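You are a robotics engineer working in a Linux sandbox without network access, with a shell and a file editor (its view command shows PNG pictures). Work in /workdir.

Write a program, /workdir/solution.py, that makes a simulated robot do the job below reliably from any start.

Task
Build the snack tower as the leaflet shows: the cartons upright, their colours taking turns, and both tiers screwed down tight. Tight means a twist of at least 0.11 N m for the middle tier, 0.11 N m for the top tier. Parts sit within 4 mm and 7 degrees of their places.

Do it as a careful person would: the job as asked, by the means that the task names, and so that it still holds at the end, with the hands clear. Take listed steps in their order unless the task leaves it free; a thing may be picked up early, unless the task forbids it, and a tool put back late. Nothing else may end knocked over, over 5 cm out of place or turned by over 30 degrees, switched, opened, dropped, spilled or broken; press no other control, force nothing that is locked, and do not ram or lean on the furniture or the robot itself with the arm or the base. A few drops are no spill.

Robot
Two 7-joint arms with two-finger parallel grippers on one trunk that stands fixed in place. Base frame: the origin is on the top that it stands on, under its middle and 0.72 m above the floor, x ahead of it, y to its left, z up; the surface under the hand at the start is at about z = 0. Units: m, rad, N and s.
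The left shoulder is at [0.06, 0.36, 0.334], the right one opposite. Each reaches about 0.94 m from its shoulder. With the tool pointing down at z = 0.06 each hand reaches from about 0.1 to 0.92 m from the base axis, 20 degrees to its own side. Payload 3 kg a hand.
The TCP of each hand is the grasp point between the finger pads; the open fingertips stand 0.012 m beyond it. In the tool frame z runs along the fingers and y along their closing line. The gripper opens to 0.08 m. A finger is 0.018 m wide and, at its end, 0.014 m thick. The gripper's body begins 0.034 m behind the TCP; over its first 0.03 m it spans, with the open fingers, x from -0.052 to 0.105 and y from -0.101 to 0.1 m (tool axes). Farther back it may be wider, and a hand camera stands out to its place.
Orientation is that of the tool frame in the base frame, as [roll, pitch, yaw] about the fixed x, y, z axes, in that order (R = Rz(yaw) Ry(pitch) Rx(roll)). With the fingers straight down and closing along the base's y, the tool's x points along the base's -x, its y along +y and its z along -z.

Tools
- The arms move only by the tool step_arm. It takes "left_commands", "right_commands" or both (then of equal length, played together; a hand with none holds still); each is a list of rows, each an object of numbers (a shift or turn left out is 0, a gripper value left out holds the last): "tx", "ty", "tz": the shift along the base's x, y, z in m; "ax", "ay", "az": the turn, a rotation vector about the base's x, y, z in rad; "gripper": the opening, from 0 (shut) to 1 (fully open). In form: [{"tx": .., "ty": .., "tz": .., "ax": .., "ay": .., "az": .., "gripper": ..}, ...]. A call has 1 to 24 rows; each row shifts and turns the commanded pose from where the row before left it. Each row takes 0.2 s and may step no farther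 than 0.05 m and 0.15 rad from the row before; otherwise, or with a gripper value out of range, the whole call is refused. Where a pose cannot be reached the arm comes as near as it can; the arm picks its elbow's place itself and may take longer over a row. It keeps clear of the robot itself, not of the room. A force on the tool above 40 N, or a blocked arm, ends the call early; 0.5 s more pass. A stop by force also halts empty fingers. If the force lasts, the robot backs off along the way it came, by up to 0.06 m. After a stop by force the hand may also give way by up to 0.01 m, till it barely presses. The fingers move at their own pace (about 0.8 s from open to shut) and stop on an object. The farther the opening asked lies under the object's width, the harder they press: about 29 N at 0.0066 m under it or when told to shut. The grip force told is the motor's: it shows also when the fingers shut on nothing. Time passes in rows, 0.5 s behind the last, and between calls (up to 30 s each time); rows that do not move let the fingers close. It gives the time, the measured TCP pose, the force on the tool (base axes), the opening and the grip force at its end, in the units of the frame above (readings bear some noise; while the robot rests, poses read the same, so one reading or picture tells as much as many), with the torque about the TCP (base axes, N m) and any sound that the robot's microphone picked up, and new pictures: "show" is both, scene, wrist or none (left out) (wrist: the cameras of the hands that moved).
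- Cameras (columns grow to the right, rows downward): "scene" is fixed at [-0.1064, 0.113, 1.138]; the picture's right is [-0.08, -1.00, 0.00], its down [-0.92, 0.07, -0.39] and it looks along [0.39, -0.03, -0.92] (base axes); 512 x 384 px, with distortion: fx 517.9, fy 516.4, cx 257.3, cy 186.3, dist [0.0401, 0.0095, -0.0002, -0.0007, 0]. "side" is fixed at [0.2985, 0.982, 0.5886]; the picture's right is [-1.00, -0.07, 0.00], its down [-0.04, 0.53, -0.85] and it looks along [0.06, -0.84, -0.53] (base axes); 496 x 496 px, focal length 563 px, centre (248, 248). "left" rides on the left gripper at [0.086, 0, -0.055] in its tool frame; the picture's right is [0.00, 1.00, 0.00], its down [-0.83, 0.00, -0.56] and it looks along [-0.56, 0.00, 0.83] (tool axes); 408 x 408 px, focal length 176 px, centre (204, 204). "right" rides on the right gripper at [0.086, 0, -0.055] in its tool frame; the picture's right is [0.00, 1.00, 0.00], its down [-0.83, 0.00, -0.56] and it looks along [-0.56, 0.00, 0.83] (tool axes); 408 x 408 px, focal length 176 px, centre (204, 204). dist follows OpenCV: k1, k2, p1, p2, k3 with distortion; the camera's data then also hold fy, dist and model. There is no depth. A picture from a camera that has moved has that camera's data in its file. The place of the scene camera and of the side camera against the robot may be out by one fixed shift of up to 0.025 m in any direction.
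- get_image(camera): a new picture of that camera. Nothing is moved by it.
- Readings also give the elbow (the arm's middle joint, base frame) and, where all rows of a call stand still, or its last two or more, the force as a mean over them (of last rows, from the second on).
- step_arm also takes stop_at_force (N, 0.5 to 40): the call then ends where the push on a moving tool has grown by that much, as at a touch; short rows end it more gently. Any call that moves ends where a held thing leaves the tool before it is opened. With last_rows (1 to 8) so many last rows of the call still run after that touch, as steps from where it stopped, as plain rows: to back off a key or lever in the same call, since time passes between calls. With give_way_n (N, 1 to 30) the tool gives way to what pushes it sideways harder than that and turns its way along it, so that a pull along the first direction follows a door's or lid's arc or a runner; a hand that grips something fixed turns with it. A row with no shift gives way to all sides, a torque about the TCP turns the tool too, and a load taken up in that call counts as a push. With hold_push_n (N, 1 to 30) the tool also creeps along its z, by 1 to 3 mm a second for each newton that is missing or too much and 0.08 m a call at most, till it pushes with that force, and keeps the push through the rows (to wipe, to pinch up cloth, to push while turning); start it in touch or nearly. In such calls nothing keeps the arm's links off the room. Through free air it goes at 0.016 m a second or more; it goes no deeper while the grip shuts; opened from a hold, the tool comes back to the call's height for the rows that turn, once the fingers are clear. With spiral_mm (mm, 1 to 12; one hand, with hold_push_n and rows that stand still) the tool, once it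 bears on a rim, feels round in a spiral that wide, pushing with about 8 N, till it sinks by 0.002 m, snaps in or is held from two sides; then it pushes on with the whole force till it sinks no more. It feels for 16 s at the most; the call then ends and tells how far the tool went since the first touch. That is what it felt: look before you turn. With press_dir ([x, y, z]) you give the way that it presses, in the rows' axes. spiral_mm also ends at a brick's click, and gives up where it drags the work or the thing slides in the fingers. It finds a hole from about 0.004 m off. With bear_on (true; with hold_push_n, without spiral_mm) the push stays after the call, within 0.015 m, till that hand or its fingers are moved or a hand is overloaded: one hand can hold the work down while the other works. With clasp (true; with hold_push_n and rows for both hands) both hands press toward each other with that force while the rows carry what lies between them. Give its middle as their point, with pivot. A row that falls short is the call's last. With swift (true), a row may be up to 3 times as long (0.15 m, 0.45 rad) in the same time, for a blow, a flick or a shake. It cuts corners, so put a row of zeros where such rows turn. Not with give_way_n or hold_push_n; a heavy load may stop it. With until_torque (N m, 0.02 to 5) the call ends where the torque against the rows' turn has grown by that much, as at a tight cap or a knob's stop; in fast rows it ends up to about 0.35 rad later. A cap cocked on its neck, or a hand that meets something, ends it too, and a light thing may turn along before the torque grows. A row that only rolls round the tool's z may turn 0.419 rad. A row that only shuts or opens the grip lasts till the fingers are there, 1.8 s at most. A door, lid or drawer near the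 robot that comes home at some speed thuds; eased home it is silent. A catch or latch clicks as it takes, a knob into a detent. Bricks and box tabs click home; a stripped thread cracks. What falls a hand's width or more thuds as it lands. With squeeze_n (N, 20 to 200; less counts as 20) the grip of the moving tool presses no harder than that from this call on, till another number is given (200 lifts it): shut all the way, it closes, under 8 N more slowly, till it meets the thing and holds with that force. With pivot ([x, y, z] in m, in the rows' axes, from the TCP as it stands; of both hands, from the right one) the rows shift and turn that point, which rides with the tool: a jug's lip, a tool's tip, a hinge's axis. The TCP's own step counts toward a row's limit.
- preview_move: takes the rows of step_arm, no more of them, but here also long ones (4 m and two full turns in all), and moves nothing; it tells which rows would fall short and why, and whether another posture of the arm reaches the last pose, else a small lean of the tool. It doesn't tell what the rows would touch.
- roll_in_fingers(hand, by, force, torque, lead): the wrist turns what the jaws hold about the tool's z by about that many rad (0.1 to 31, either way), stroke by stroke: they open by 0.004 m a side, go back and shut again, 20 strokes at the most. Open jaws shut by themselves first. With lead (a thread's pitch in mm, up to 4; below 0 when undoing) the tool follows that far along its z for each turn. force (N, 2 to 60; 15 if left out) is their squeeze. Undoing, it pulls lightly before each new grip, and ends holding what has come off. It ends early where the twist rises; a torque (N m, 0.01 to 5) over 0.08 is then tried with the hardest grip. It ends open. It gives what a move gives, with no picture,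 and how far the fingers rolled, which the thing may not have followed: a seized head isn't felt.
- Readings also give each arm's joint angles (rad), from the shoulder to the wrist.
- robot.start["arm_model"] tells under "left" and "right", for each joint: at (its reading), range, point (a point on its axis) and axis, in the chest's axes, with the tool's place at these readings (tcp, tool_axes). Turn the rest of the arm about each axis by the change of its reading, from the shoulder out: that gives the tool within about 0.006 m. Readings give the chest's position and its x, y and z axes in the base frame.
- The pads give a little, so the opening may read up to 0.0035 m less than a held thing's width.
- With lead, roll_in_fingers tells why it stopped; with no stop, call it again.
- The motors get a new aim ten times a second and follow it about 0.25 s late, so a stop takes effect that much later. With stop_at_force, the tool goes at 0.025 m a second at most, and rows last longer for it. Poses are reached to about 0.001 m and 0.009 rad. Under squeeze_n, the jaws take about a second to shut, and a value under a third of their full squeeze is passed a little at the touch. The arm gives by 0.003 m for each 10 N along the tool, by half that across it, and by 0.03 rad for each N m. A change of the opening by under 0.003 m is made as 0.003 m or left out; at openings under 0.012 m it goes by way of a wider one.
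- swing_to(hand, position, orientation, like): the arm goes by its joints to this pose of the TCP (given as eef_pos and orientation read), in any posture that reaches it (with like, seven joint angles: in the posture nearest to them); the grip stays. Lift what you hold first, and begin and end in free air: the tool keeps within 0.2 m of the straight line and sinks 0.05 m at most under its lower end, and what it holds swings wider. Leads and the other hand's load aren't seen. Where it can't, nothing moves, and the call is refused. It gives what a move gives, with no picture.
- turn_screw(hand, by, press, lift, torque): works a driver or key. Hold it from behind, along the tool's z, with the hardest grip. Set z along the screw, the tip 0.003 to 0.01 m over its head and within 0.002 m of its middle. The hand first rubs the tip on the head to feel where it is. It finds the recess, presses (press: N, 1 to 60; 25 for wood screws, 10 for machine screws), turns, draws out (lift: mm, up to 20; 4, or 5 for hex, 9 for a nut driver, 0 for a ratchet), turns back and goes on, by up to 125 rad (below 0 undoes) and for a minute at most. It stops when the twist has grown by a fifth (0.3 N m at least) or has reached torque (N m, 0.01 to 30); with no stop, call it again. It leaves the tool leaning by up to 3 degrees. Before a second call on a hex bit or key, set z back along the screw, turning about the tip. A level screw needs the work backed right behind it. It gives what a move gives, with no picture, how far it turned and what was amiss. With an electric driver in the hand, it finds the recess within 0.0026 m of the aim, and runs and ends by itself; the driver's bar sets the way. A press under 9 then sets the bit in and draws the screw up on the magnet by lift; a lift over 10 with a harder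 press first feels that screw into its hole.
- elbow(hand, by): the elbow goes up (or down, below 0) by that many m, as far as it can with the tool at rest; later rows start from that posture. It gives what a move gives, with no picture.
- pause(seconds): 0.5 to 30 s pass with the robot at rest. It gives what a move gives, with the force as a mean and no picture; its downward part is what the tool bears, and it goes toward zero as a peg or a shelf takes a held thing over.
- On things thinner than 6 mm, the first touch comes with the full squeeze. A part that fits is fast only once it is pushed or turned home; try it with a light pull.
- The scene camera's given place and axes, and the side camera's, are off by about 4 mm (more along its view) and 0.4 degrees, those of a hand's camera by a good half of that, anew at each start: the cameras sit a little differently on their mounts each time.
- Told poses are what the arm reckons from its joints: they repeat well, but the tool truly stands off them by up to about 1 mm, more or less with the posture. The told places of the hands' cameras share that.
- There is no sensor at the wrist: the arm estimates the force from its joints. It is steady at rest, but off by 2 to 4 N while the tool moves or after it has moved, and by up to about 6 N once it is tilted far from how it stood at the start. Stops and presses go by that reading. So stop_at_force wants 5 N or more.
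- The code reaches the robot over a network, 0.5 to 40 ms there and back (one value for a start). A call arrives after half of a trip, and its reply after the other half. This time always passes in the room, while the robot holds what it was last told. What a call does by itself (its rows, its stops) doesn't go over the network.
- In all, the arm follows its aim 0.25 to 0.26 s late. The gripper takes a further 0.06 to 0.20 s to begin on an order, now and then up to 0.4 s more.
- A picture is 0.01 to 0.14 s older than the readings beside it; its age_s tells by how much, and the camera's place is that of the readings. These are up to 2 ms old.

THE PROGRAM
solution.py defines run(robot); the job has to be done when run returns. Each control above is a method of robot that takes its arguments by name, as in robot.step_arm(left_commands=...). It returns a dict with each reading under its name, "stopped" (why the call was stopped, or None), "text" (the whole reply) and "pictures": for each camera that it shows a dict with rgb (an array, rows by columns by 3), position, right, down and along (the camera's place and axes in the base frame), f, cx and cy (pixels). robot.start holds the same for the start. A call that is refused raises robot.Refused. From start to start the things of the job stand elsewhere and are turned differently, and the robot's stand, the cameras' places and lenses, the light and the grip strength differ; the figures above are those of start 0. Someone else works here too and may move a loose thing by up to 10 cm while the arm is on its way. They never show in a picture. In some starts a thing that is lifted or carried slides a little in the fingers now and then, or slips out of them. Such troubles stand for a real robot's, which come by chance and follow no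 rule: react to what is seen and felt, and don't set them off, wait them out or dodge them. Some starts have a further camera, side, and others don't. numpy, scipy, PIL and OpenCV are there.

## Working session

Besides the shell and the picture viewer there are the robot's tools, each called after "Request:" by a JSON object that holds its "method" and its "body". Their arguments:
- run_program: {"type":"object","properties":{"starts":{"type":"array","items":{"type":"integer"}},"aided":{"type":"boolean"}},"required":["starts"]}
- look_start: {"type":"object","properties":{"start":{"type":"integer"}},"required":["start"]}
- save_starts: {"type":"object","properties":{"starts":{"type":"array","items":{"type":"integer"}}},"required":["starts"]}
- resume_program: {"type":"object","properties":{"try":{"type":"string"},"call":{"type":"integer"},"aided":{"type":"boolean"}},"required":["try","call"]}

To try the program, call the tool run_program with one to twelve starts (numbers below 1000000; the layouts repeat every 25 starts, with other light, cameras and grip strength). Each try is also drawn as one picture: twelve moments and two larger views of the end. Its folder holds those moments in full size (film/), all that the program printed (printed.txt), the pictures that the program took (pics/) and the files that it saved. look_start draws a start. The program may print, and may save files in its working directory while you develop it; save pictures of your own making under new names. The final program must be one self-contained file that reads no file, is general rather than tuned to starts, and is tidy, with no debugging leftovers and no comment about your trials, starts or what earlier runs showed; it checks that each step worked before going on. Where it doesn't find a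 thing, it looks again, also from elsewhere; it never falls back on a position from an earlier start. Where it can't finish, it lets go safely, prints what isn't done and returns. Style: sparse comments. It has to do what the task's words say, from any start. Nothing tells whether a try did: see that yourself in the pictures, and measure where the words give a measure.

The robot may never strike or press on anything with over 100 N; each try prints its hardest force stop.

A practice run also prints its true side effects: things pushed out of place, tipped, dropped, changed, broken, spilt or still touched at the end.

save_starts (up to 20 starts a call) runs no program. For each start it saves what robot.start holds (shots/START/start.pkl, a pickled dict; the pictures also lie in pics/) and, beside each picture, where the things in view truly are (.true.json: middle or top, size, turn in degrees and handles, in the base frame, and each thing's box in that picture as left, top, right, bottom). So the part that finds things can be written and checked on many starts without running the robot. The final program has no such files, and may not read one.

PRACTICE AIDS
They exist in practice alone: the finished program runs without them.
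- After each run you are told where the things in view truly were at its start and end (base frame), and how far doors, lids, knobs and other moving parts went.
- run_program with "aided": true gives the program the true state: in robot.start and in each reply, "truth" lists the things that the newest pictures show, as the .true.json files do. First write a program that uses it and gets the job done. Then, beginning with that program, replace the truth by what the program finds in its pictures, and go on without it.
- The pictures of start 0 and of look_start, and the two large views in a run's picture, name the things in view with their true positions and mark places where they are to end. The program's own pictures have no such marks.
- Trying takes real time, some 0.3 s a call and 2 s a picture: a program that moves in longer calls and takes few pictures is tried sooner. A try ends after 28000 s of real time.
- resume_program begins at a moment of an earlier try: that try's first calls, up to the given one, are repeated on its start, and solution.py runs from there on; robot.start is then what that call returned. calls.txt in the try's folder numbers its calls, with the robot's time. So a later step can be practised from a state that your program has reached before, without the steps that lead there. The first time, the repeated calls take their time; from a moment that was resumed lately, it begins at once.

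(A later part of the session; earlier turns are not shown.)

```bash
cd /workdir && grep "MOVE\|SETBACK\|MOCK" runs/m6/out.txt | grep -v "HIT \(base\|middle\|top\|parts\)" | cut -c1-130 | tail -62
```

```text
MOCK HIT pink
SETBACK the grasp missed
MOVE aside pink[0.38  0.234 0.016] lean 90 -> [0.38  0.234 0.036] lean 0 left cost 2.8 w38 tilt 50/40 [1.9s] real 102
MOCK HIT pink
SETBACK the grasp missed
MOVE aside pink[0.38  0.234 0.016] lean 90 -> [0.38  0.234 0.036] lean 0 right cost 3.0 w38 tilt 20/70 [2.0s] real 104
MOCK HIT pink
SETBACK the grasp missed
MOVE aside pink[0.38  0.234 0.017] lean 90 -> [0.36  0.134 0.036] lean 0 right cost 2.9 w38 tilt 50/40 [2.3s] real 107
MOCK HIT pink
SETBACK the grasp missed
MOVE aside pink[0.38  0.234 0.017] lean 90 -> [0.38  0.234 0.036] lean 0 left cost 3.1 w38 tilt 20/70 [2.7s] real 111
MOCK HIT pink
SETBACK the grasp missed
MOVE aside pink[0.38  0.234 0.017] lean 90 -> [0.38  0.234 0.036] lean 0 left cost 3.8 w38 tilt 50/40 [3.8s] real 115
MOCK HIT pink
SETBACK the grasp missed
MOVE aside pink[0.38  0.234 0.017] lean 90 -> [0.36  0.134 0.036] lean 0 right cost 3.9 w38 tilt 50/40 [4.1s] real 120
MOCK HIT pink
SETBACK the grasp missed
MOVE aside pink[0.38  0.234 0.017] lean 90 -> [0.38  0.234 0.036] lean 0 right cost 3.6 w38 tilt 30/60 [3.4s] real 124
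MOCK HIT pink
SETBACK the grasp missed
MOVE aside pink[0.38  0.234 0.017] lean 90 -> [0.38  0.234 0.036] lean 0 left cost 3.9 w38 tilt 30/60 [4.1s] real 129
MOCK HIT pink
SETBACK the grasp missed
MOVE aside pink[0.38  0.234 0.017] lean 90 -> [0.38  0.234 0.017] lean 90 left cost 3.9 w56 tilt 10/10 [11.7s] real 141
MOCK HIT lollipop
MOCK HIT lollipop
MOCK HIT carton board
MOCK HIT pink
SETBACK the grasp missed
MOVE aside pink[0.38  0.234 0.017] lean 90 -> [0.38  0.234 0.016] lean 90 left cost 4.0 w56 tilt 0/0 [10.0s] real 152
MOCK HIT pink
SETBACK the grasp missed
MOVE aside pink[0.38  0.234 0.017] lean 90 -> [0.38  0.234 0.017] lean 90 left cost 4.2 w38 tilt 10/10 [11.9s] real 164
MOCK HIT carton board
MOCK HIT pink
SETBACK the grasp missed
MOVE aside pink[0.38  0.234 0.016] lean 90 -> [0.38  0.234 0.017] lean 90 right cost 4.2 w56 tilt 10/10 [10.3s] real 175
MOCK moved lollipop
MOVE aside yellow[0.216 0.23  0.008] lean 90 -> [0.3   0.114 0.016] lean 90 right cost 6.1 w56 tilt 30/30 [1.7s] real 181
MOVE seat yellow[0.3   0.114 0.017] lean 90 -> [ 0.318 -0.036  0.145] lean 0 left cost 2.1 w38 tilt 50/40 [0.8s] real 183
MOVE aside yellow[0.212 0.281 0.008] lean 90 -> [0.3   0.114 0.017] lean 90 right cost 4.6 w38 tilt 1/0 [1.7s] real 185
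MOVE seat yellow[0.3   0.124 0.017] lean 91 -> [ 0.313 -0.132  0.145] lean 0 left cost 2.1 w38 tilt 51/40 [0.6s] real 187
MOVE aside pink[0.38  0.234 0.017] lean 90 -> [0.38  0.231 0.036] lean 0 left cost 1.8 w38 tilt 30/60 [1.6s] real 190
MOVE seat pink[0.38  0.231 0.036] lean 0 -> [ 0.268 -0.082  0.145] lean 0 left cost 0.5 w38 tilt 0/0 [0.0s] real 191
MOVE seat top[ 0.529 -0.297  0.009] lean 8 -> [ 0.316 -0.084  0.182] lean 0 right cost 0.1 w40 tilt 8/0 [0.0s] real 192
MOVE seat lollipop[ 0.324 -0.51   0.014] lean 89 -> [ 0.317 -0.071  0.266] lean 0 right cost 3.6 w21 tilt 0/89 [0.3s] real 193
MOVE aside lollipop[ 0.174 -0.419  0.011] lean 96 -> [ 0.457 -0.418  0.022] lean 82 right cost 7.2 w4 tilt 10/23 [0.8s] real 197
MOVE seat lollipop[ 0.45  -0.408  0.019] lean 82 -> [ 0.327 -0.092  0.266] lean 0 right cost 1.9 w21 tilt 10/72 [0.1s] real 198
MOCK slip lollipop
MOCK FELL lollipop
SETBACK the held thing left the tool
MOVE aside lollipop[ 0.346 -0.196  0.01 ] lean 83 -> [ 0.41  -0.325  0.022] lean 82 right cost 5.0 w4 tilt 10/10 [0.7s] real 200
MOVE seat lollipop[ 0.473 -0.37   0.019] lean 83 -> [ 0.327 -0.092  0.266] lean 0 right cost 2.1 w21 tilt 0/83 [0.1s] real 203
MOVE seat lollipop[0.325 0.223 0.019] lean 82 -> [ 0.304 -0.09   0.266] lean 0 left cost 2.9 w21 tilt 10/74 [0.3s] real 211
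MOCK slip lollipop
MOCK FELL lollipop
SETBACK the held thing left the tool
MOVE aside lollipop[ 0.199 -0.074  0.011] lean 82 -> [ 0.46  -0.368  0.022] lean 82 right cost 5.0 w21 tilt 20/20 [1.0s] real 215
MOVE seat lollipop[ 0.46  -0.368  0.019] lean 82 -> [ 0.304 -0.09   0.266] lean 0 right cost 3.3 w21 tilt 50/33 [0.3s] real 217
```

```bash
cd /workdir && sed -n 15,300p src/s9*
```

```text
SLIPPED = 'left the tool'
MOST_MOVES, MOST_SECONDS = 260, 4000
NAMES = {**{kind: f'{kind} carton' for kind in CARTONS}, **{kind: f'{kind} tier (screwed tight)' for kind in TIERS}}


class Job:
    def __init__(self, robot):
        self.arms, self.scene = Arms(robot), Scene()
        self.hand, self.aim = 'left', None
        self.held = self.hold = self.settled_hold = self.grasp = None
        self.misses, self.bumped = 0, False

    # Moving

    def carried(self, hand):
        load = moved(self.held.shape.solids, self.hold) if self.held and hand == self.hand else join()
        return join(hand_at(np.eye(4), self.arms.width(hand)), load)

    def space(self, hand):
        return Space(hand, self.scene.obstacles(self.held), self.arms.q(OTHER[hand]))

    def hop(self, q):
        """Swings to a posture close by or, if that would touch something, goes straight to its pose."""
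        hand, ends = self.hand, np.array([self.arms.q(self.hand), q])
        space, carried = self.space(hand), self.carried(hand)
        if space.swings(*ends, carried, space.room(ends, carried, 0.002).min() - 0.002):
            self.arms.swing(hand, q)
        else:
            self.arms.arrive(hand, tool_at(hand, q),
                             self.arms.step({hand: tool_at(hand, q)}, 0.005, 0.05, stop_at_force=14))

    def route(self, hand, q):
        space = self.space(hand)
        if space.room(self.arms.q(hand)[None], self.carried(hand))[0] < 0.002:
            self.back_off(space)
        way = space.route(self.arms.q(hand), q, self.carried(hand))
        try:
            if way is None:
                raise Refusal('no free way')
            for via in way:
                self.arms.swing(hand, via)
        except Refusal:
            self.back_off(space)
            raise

    def back_off(self, space):
        """Moves a hand a little way up, to the side on which there is most room, if that leaves it any."""
        def room(T):
            return space.room(eased(hand, self.arms.q(hand), T)[None], self.carried(hand), 0.08)[0]

        hand, shifts = space.hand, 0.04 * UP + 0.03 * np.vstack([0 * UP, around(6)[:, :3, 0]])
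        tool = self.arms.tool(hand)
        goal = max(at(*shifts.T) @ tool, key=room)
        if room(goal) > min(room(tool), 0.01) and goal[2, 3] < 0.55:
            self.arms.step({hand: goal}, 0.005, stop_at_force=20)

    def park(self, hand):
        q = self.arms.q(hand)
        if np.abs(q - PARKED)[:6].max() > 0.15:
            self.route(hand, np.r_[PARKED[:6], np.clip(q[6], -1.8, 0.3)])

    def travel(self, hand, q):
        try:
            self.park(OTHER[hand])
        except Refusal:
            self.park(hand)
            self.park(OTHER[hand])
        self.hand = hand
        self.route(hand, q)

    def travel_to_any(self, options):
        for hand, q in itertools.islice(options, 4):
            with contextlib.suppress(Refusal):
                self.travel(hand, q)
                break

    def descend(self, visit, T):
        """Goes down to a pose close to a visit's, slowly enough to stop at a touch."""
        arms, hand, above = self.arms, self.hand, self.arms.tool(self.hand)
        path = follow(hand, visit.q, T)
        q = eased(hand, visit.q, T) if path is None else path[-1]
        if follow(hand, arms.q(hand), T) is not None:
            if stopped := arms.step({hand: T}, 0.005, 0.05, stop_at_force=14):
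                arms.step({hand: above}, 0.012)
                raise Setback(stopped)
        if np.abs(arms.q(hand) - q).max() > 0.25 or differ(arms.tool(hand), T, 0.003, 0.03):
            self.hop(q)

    def let_go(self, visit):
        self.arms.grip(self.hand, visit.opening)
        self.held = None
        self.arms.step({self.hand: self.arms.tool(self.hand) @ visit.back}, 0.012)
        rolled = (self.arms.q(self.hand) - visit.q)[6] * (visit.kind in TIERS)
        self.hop(np.r_[visit.empty_hover[:6], visit.empty_hover[6] + rolled])

    # Looking

    def survey(self):
        shots = {hand: [] for hand in HANDS}
        for places in zip(*SURVEY.values()):
            goals = [at(x, y, z) @ rz(yaw * DEG) @ ry(tilt * DEG) @ DOWN for x, y, z, yaw, tilt in places]
            self.arms.step(dict(zip(SURVEY, goals)), 0.08, 0.25, swift=True)
            for hand in HANDS:
                shots[hand].append(self.arms.picture(hand))
        views = {hand: [view for _, view in shots[hand]] for hand in HANDS}
        every = views['left'] + views['right']
        for hand in HANDS:
            self.calibrate(hand, camera_skew([picture for picture, _ in shots[hand]], self.arms.width(hand)),
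                           views[hand])
        self.scene.find_missing(every)
        small = [thing for thing in self.scene.things if thing.shape.radius < 0.15]
        for hand in HANDS * 2:
            self.calibrate(hand, inv(MOUNT) @ camera_twist(small, views[hand]) @ MOUNT @ self.arms.skew[hand],
                           views[hand])
        for thing in small:
            if not thing.seated:
                self.scene.refine(thing)
        self.scene.things = [thing for thing in self.scene.things if thing.quality > 0.55 or thing not in small]
        self.scene.find_missing(every)
        self.scene.far_edge = find_wall(every, self.scene.solids())
        with contextlib.suppress(Setback):
            self.park('right')
            self.search(every, 9)

    def calibrate(self, hand, skew, views):
        self.arms.skew[hand] = skew
        for view in views:
            view.T = view.tool @ MOUNT @ skew

    def look(self, target=None, hand=None):
        """Takes a picture, checks the scene against it and measures the held thing and a target."""
        view = self.arms.picture(hand or self.hand)[1]
        if self.held:
            self.held.T = self.arms.tool(self.hand) @ self.hold
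            if self.held.kind != 'lollipop':
                self.measure_hold(view)
                view.blockers = join(view.blockers, grown(self.held.solids, 0.002))
        if target:
            self.scene.refine(target, view)
        self.scene.check(view, self.held, target)
        return view

    def expect_no_change(self, changed=False):
        if changed or self.scene.in_doubt():
            raise Setback('things are not where they were')

    def look_at(self, points, weights, views):
        hands = [self.hand] if self.held else [self.hand, OTHER[self.hand]]
        carried = {hand: self.carried(hand) for hand in hands}
        self.travel_to_any(outlooks(self.scene.obstacles(self.held), carried, points, weights, views))
        return self.look()

    def search(self, views, most):
        """Looks from ever other places, first where things were last, till none is missing."""
        scene = self.scene
        table = np.stack(mesh(np.arange(0.12, 0.66, 0.06),
                              scene.left_edge() - np.arange(0.03, TABLE_WIDTH, 0.06), [0.02]), 1)
        for _ in range(most):
            if not scene.missing():
                break
            lost = np.array([pos(raised(thing.T, 0.01)) for thing in scene.things if thing.doubted]).reshape(-1, 3)
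            near = np.exp(-0.5 * (norm((table[:, None] - lost)[..., :2]) / 0.08) ** 2).sum(1)
            views = views + [self.look_at(np.vstack([table, lost]), np.r_[near + 0.01, np.full(len(lost), 5)], views)]
            if len(views) >= 3:
                scene.find_missing(views, self.held)
            if len(lost) and not scene.in_doubt():
                break
        scene.things = [thing for thing in scene.things
                        if not thing.doubted or thing.seated or thing.kind not in STEP_OF]
        for thing in scene.in_doubt():
            thing.doubted, thing.false_alarms = False, thing.false_alarms + 1

    def measure_hold(self, view):
        """Finds how the thing sits in the fingers: as it did, unless the picture clearly shows it slid."""
        def fit(shape, T, shift, spin):
            to_base = np.kron(np.eye(2), axes(view.tool))
            weight = to_base @ spread_of((shift, 0.0005, shift), np.minimum(spin, sway)) @ to_base.T
            return fit_pose(shape, T, [view], others, (6, 4, 2.5, 1.5)[2 * (shift < 0.001):], T, weight) + (shape,)

        def merit(found):
            if thing.kind not in CARTONS:
                return found[1]
            slide = inv(view.tool) @ found[0] @ inv(self.settled_hold)
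            unlikely = 10 * norm(pos(slide)) + lean(slide) / 4 + (found[1] < 0.3)
            return outline_share(shape, found[0], view, others) - unlikely

        thing, others, before = self.held, self.scene.solids(self.held), view.tool @ self.settled_hold
        sway = SWAY.get(thing.kind, (0.01, 0.1, 0.015))
        shapes = [thing.shape]
        if thing.kind == 'hoop':
            shapes = [squashed(thing.shape, inv(self.settled_hold), share) for share in np.linspace(0.68, 1, 21)]
        T, quality, shape = max((fit(shape, before, 0.0007, 0.02) for shape in shapes), key=lambda found: found[1])
        guesses = [T, view.tool @ self.hold]
        if quality < (0.7 if thing.kind in CARTONS else 0.55):
            x, z, pitch = mesh([-0.006, 0, 0.006], [-0.006, 0, 0.006, 0.012], np.arange(-36, 37, 9) * DEG)
            guesses += list(view.tool @ at(x, 0, z) @ ry(pitch) @ self.settled_hold)
        slid = max((fit(shape, guess, 0.003, 0.2) for guess in guesses), key=merit)
        if slid[1] > 0.38 and merit(slid) > merit((T, quality)) + 0.09:
            T, quality = slid[:2]
            self.settled_hold = inv(view.tool) @ T
        thing.T, thing.quality = T if quality > 0.25 else before, quality
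        self.hold = inv(view.tool) @ thing.T
        if thing.kind == 'hoop' and quality < 0.35:
            self.lose_held()
            raise Setback('the hoop is not in the hand')

    def lose_held(self):
        thing, self.held = self.held, None
        thing.lose(pos(self.arms.tool(self.hand) @ self.hold) * (1, 1, 0) + 0.02 * UP - pos(thing.T))

    # Handling

    def approach(self, thing, visit):
        """Brings the open fingers round a thing, looking twice on the way; gives the pose aimed at."""
        planned, self.aim = thing.T, (visit.hand, visit.tool)

        def aim():
            self.look(thing)
            self.expect_no_change(differ(thing.T, planned, 0.005, 0.12))
            spin = rz(offset(thing.T, planned)[5] * (thing.kind in CARTONS or thing.kind == 'lollipop'))
            T = at(*pos(thing.T)) @ spin @ at(*-pos(planned)) @ visit.tool
            if clearance(hand_at(T[None], [visit.opening]), self.scene.obstacles(thing))[0] < 0:
                raise Setback('no room for the fingers')
            return T

        self.travel(visit.hand, visit.empty_hover)
        self.arms.grip(self.hand, visit.opening)
        self.descend(visit, aim() @ visit.back)
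        T = aim()
        for _ in range(2):
            if self.arms.feel(self.hand, T @ visit.back, T) < 0.003:
                return T
        self.let_go(visit)
        thing.doubted = True
        raise Setback('the fingers met something')

    def close_on(self, thing, visit):
        gap = HOOP_GAP * (thing.kind == 'hoop')
        self.arms.grip(self.hand, gap, squeeze=200 if gap else 20)
        width = max(visit.grasp['width'], gap)
        if not max(width - 0.005, 0.001) < self.arms.width(self.hand) < width + 0.003 + visit.grasp['spare']:
            thing.doubted, thing.seated = True, False
            self.let_go(visit)
            raise Setback('the grasp missed')

    def pick(self, move):
        thing, visit, grasp = move.thing, move.start, move.start.grasp.copy()
        grasp['T'], thing.seated = inv(thing.T) @ visit.tool, False
        T = self.approach(thing, visit)
        self.close_on(thing, visit)
        tool = self.arms.tool(self.hand)
        self.held, self.grasp, self.misses = thing, grasp, 0
        self.hold = self.settled_hold = at(*pos(inv(tool) @ T) * (1, 0, 1)) @ inv(grasp['T'])
        if thing.kind == 'hoop':
            tool = dipped(raised(tool, 0.001), tool, thing.T, -CANT)
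            self.arms.step({self.hand: tool}, 0.01, 0.03)
        if stopped := self.arms.step({self.hand: raised(tool, visit.lift)}, 0.01):
            raise Setback(stopped)
        self.hop(visit.laden_hover)
        self.look()

    def plan_put(self):
        grasps = np.array([self.grasp, self.grasp])
        grasps['T'][0], grasps['cost'] = inv(self.hold), (0, 1)
        source = InHand(self.hand, grasps[:2 - differ(self.hold @ self.grasp['T'], np.eye(4), 0.003, 0.1)])
        return self.scene.to_seat(self.held, source, 7 - self.misses ** 2 / 7) or self.scene.aside(self.held, source)

    def put(self, move):
        thing, visit, step = move.thing, move.end, STEP_OF[move.thing.kind]
        carrier = self.scene.carrier(thing.kind) if move.purpose == 'seat' else None
        planned, self.aim = carrier and carrier.T, (visit.hand, visit.tool)
        trial = rz(2.4 * self.misses)[:3, 0] * 0.0005 * max(self.misses - 1, 0)

        def aim():
            self.look(carrier)
            goal = carrier.T @ inv(planned) @ visit.T if carrier else visit.T
            if thing.kind not in CARTONS:
                goal = goal @ rz(heading(inv(goal) @ visit.tool @ self.hold))
            self.expect_no_change(differ(goal @ inv(self.hold), visit.tool, 0.007, 0.17))
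            return at(*trial) @ raised(goal, 0.0007) @ inv(self.hold)

        self.travel(self.hand, visit.laden_hover)
        self.descend(visit, raised(aim(), visit.lift))
        entry = (step.entry - step.release if carrier else 0) + 0.005
        T = aim()
        if carrier and thing.kind == 'hoop':
```

```bash
cd /workdir && n=$(grep -n "SETBACK the grasp missed" runs/m6/out.txt | head -1 | cut -d: -f1); sed -n "$((n-50)),$((n+22))p" runs/m6/out.txt | grep -v " swin " | cut -c1-170
```

```text
  look v101 0.1s pink q0.84 d(-1.2 0.1 0.1|0.1 2.0 0.0) err(-1.5 0.0 -0.6) tilt 2.0/0;
 SEATED pink (-1.5 0.1 0.1|-3.2 0.2 -180.0)
MOVE aside pink[0.378 0.034 0.009] lean 90 -> [0.36  0.134 0.016] lean 90 left cost 4.3 w56 tilt 19/20 [7.7s] real 83
   336 236 step l n1 g72.0 e(0.0 0.0 0.0|0.0 0.0 0.0) F[0, 0, 0] Tz 0 z126.6 w72.0 
  look v102 0.2s pink q0.93 d(0.1 0.1 0.0|0.6 0.0 -0.1) err(0.1 0.1 0.1) tilt 90.7/91;
   338 237 step l n18 by(0.0 0.2 -89.8|1.1 0.4 -0.1) e(-0.0 0.0 0.0|-0.0 -0.0 -0.0) F[0, 0, 0] Tz 0 z36.8 w72.0 
  look v103 0.2s pink q0.94 d(-0.0 -0.0 -0.1|0.0 0.5 0.2) err(0.1 0.0 0.1) tilt 91.1/91;
   340 238 step l n10 by(-4.0 -5.1 -19.0|0.0 0.0 0.2) e(-0.0 0.0 -0.0|-0.0 -0.0 0.0) F[0, 0, 0] Tz 0 z17.9 w72.0 
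   341 239 step l n1 g0.0 e(0.0 0.0 0.0|0.0 0.0 0.0) F[0, 0, 0] Tz 0 z17.9 w55.0 
   342 240 step l n3 by(0.0 0.0 26.0|0.0 0.0 0.0) e(-0.0 0.0 0.0|-0.0 -0.0 0.0) F[0, 0, 0] Tz 0 z43.9 w55.0 
  look v104 0.2s hold q0.80 (0.0 0.1 0.0|0.0 -0.0 -0.1) err(0.1 0.0 0.0) tilt 89.5/90;
 PUT aside pink[0.379 0.034 0.124] lean 89 -> [0.38  0.234 0.016] lean 90 left cost 3.3 w56 tilt 20 [6.0s]
  look v105 0.1s hold q0.90 (0.0 0.0 0.0|0.0 -0.0 -0.0) err(0.1 -0.0 0.0) tilt 89.7/90;
   347 243 step l n18 by(-0.2 0.1 -89.1|0.3 0.3 0.0) e(-0.0 0.0 0.0|-0.0 -0.0 0.0) F[0, 0, 0] Tz 0 z52.6 w55.0 
  look v106 0.1s hold q0.85 (-0.0 0.0 0.0|0.0 -0.0 -0.0) err(0.1 -0.0 0.0) tilt 90.0/90;
MOCK HIT lollipop
MOCK HIT lollipop
MOCK HIT lollipop
MOCK HIT lollipop
   349 244 step l n4 by(0.0 -0.0 -21.0|0.0 0.0 0.0) e(-0.0 0.0 0.0|0.0 -0.0 0.0) F[0, 0, 0] Tz 0 z31.6 w55.0 
   350 245 step l n4 by(0.0 -0.0 -5.0|-0.0 0.0 -0.0) e(-0.0 0.0 -0.0|-0.0 -0.0 -0.0) F[0, 0, 0] Tz 0 z26.6 w55.0 
  look v107 0.1s hold q0.71 (-0.0 0.0 0.0|0.1 -0.1 -0.0) err(0.1 -0.0 0.0) tilt 90.0/90;
MOCK HIT lollipop
   352 246 step l n1 g65.0 e(0.0 0.0 0.0|0.0 0.0 0.0) F[0, 0, 0] Tz 0 z26.6 w65.0 
   353 247 step l n2 by(6.8 0.0 18.8|0.0 0.0 0.0) e(-0.0 0.0 0.0|-0.0 -0.0 0.0) F[0, 0, 0] Tz 0 z45.4 w65.0 
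  look v108 0.1s pink q0.77 d(0.2 0.0 0.4|0.7 -0.7 0.1) err(0.2 0.0 0.3) tilt 90.7/90;
MOVE aside pink[0.38  0.234 0.017] lean 91 -> [0.38  0.234 0.036] lean 0 left cost 1.8 w38 tilt 51/40 [1.7s] real 92
   357 250 step l n1 g54.0 e(0.0 0.0 0.0|0.0 0.0 0.0) F[0, 0, 0] Tz 0 z130.8 w54.0 
  look v109 0.1s pink q0.79 d(-0.0 0.0 0.1|0.5 -0.7 -0.2) err(0.2 0.0 0.4) tilt 91.3/90;
   359 251 step l n18 by(-0.3 0.1 -89.7|-0.2 0.4 -0.2) e(-0.0 0.0 0.0|-0.0 -0.0 -0.0) F[0, 0, 0] Tz 0 z41.1 w54.0 
  look v110 0.1s pink q0.82 d(-0.2 0.1 -0.3|-0.1 0.3 -0.0) err(0.0 0.1 0.2) tilt 91.2/90;
MOCK HIT lollipop
MOCK HIT lollipop
MOCK HIT lollipop
MOCK HIT lollipop
MOCK HIT lollipop
   361 252 step l n12 by(0.0 19.4 -16.1|0.0 0.0 -0.0) e(-0.0 0.0 0.0|-0.0 -0.0 -0.0) F[0, 0, 0] Tz 0 z25.0 w54.0 
MOCK HIT lollipop
   362 253 step l n1 g0.0 e(0.0 0.0 0.0|0.0 0.0 0.0) F[0, 0, 0] Tz 0 z25.0 w3.0 
MOCK HIT carton board
MOCK HIT pink
   363 254 step l n1 g54.0 e(0.0 0.0 0.0|0.0 0.0 0.0) F[0, 0, 0] Tz 0 z25.0 w54.0 
   364 255 step l n3 by(-0.2 -19.4 15.8|0.0 0.0 0.0) e(-0.0 0.0 0.0|-0.0 -0.0 -0.0) F[0, 0, 0] Tz 0 z40.8 w54.0 
SETBACK the grasp missed
  look v111 0.1s
MOVE aside pink[0.38  0.234 0.017] lean 91 -> [0.38  0.234 0.036] lean 0 right cost 2.0 w38 tilt 21/70 [1.6s] real 94
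   371 261 step r n1 g54.0 e(0.0 0.0 0.0|0.0 0.0 0.0) F[0, 0, 0] Tz 0 z134.3 w54.0 
  look v112 0.1s pink q0.87 d(-0.1 -0.0 -0.1|-0.6 1.9 0.1) err(-0.1 0.1 0.0) tilt 90.6/90;
   373 262 step r n19 by(-0.1 -0.2 -90.1|-0.2 0.4 0.2) e(-0.0 -0.0 0.0|0.0 -0.0 -0.0) F[0, 0, 0] Tz 0 z44.2 w54.0 
  look v113 0.1s pink q0.90 d(0.1 0.0 -0.1|-0.4 -1.0 -0.1) err(0.0 0.1 -0.1) tilt 90.2/90;
   375 263 step r n10 by(0.4 7.3 -18.7|-0.0 0.0 -0.1) e(-0.0 -0.0 0.0|0.0 -0.0 0.0) F[0, 0, 0] Tz 0 z25.5 w54.0 
   376 264 step r n1 g0.0 e(0.0 0.0 0.0|0.0 0.0 0.0) F[0, 0, 0] Tz 0 z25.5 w19.7 
MOCK HIT pink
   377 265 step r n1 g54.0 e(0.0 0.0 0.0|0.0 0.0 0.0) F[0, 0, 0] Tz 0 z25.5 w54.0 
   378 266 step r n2 by(-0.3 -7.2 18.6|0.0 0.0 0.0) e(-0.0 -0.0 0.0|0.0 0.0 0.0) F[0, 0, 0] Tz 0 z44.2 w54.0 
SETBACK the grasp missed
  look v114 0.1s
MOVE aside pink[0.38  0.234 0.017] lean 90 -> [0.36  0.134 0.036] lean 0 right cost 1.9 w38 tilt 50/40 [1.7s] real 97
  look v115 0.1s pink q0.92 d(0.0 -0.1 0.0|-0.0 0.4 -0.1) err(0.0 0.0 -0.0) tilt 90.1/90;
```

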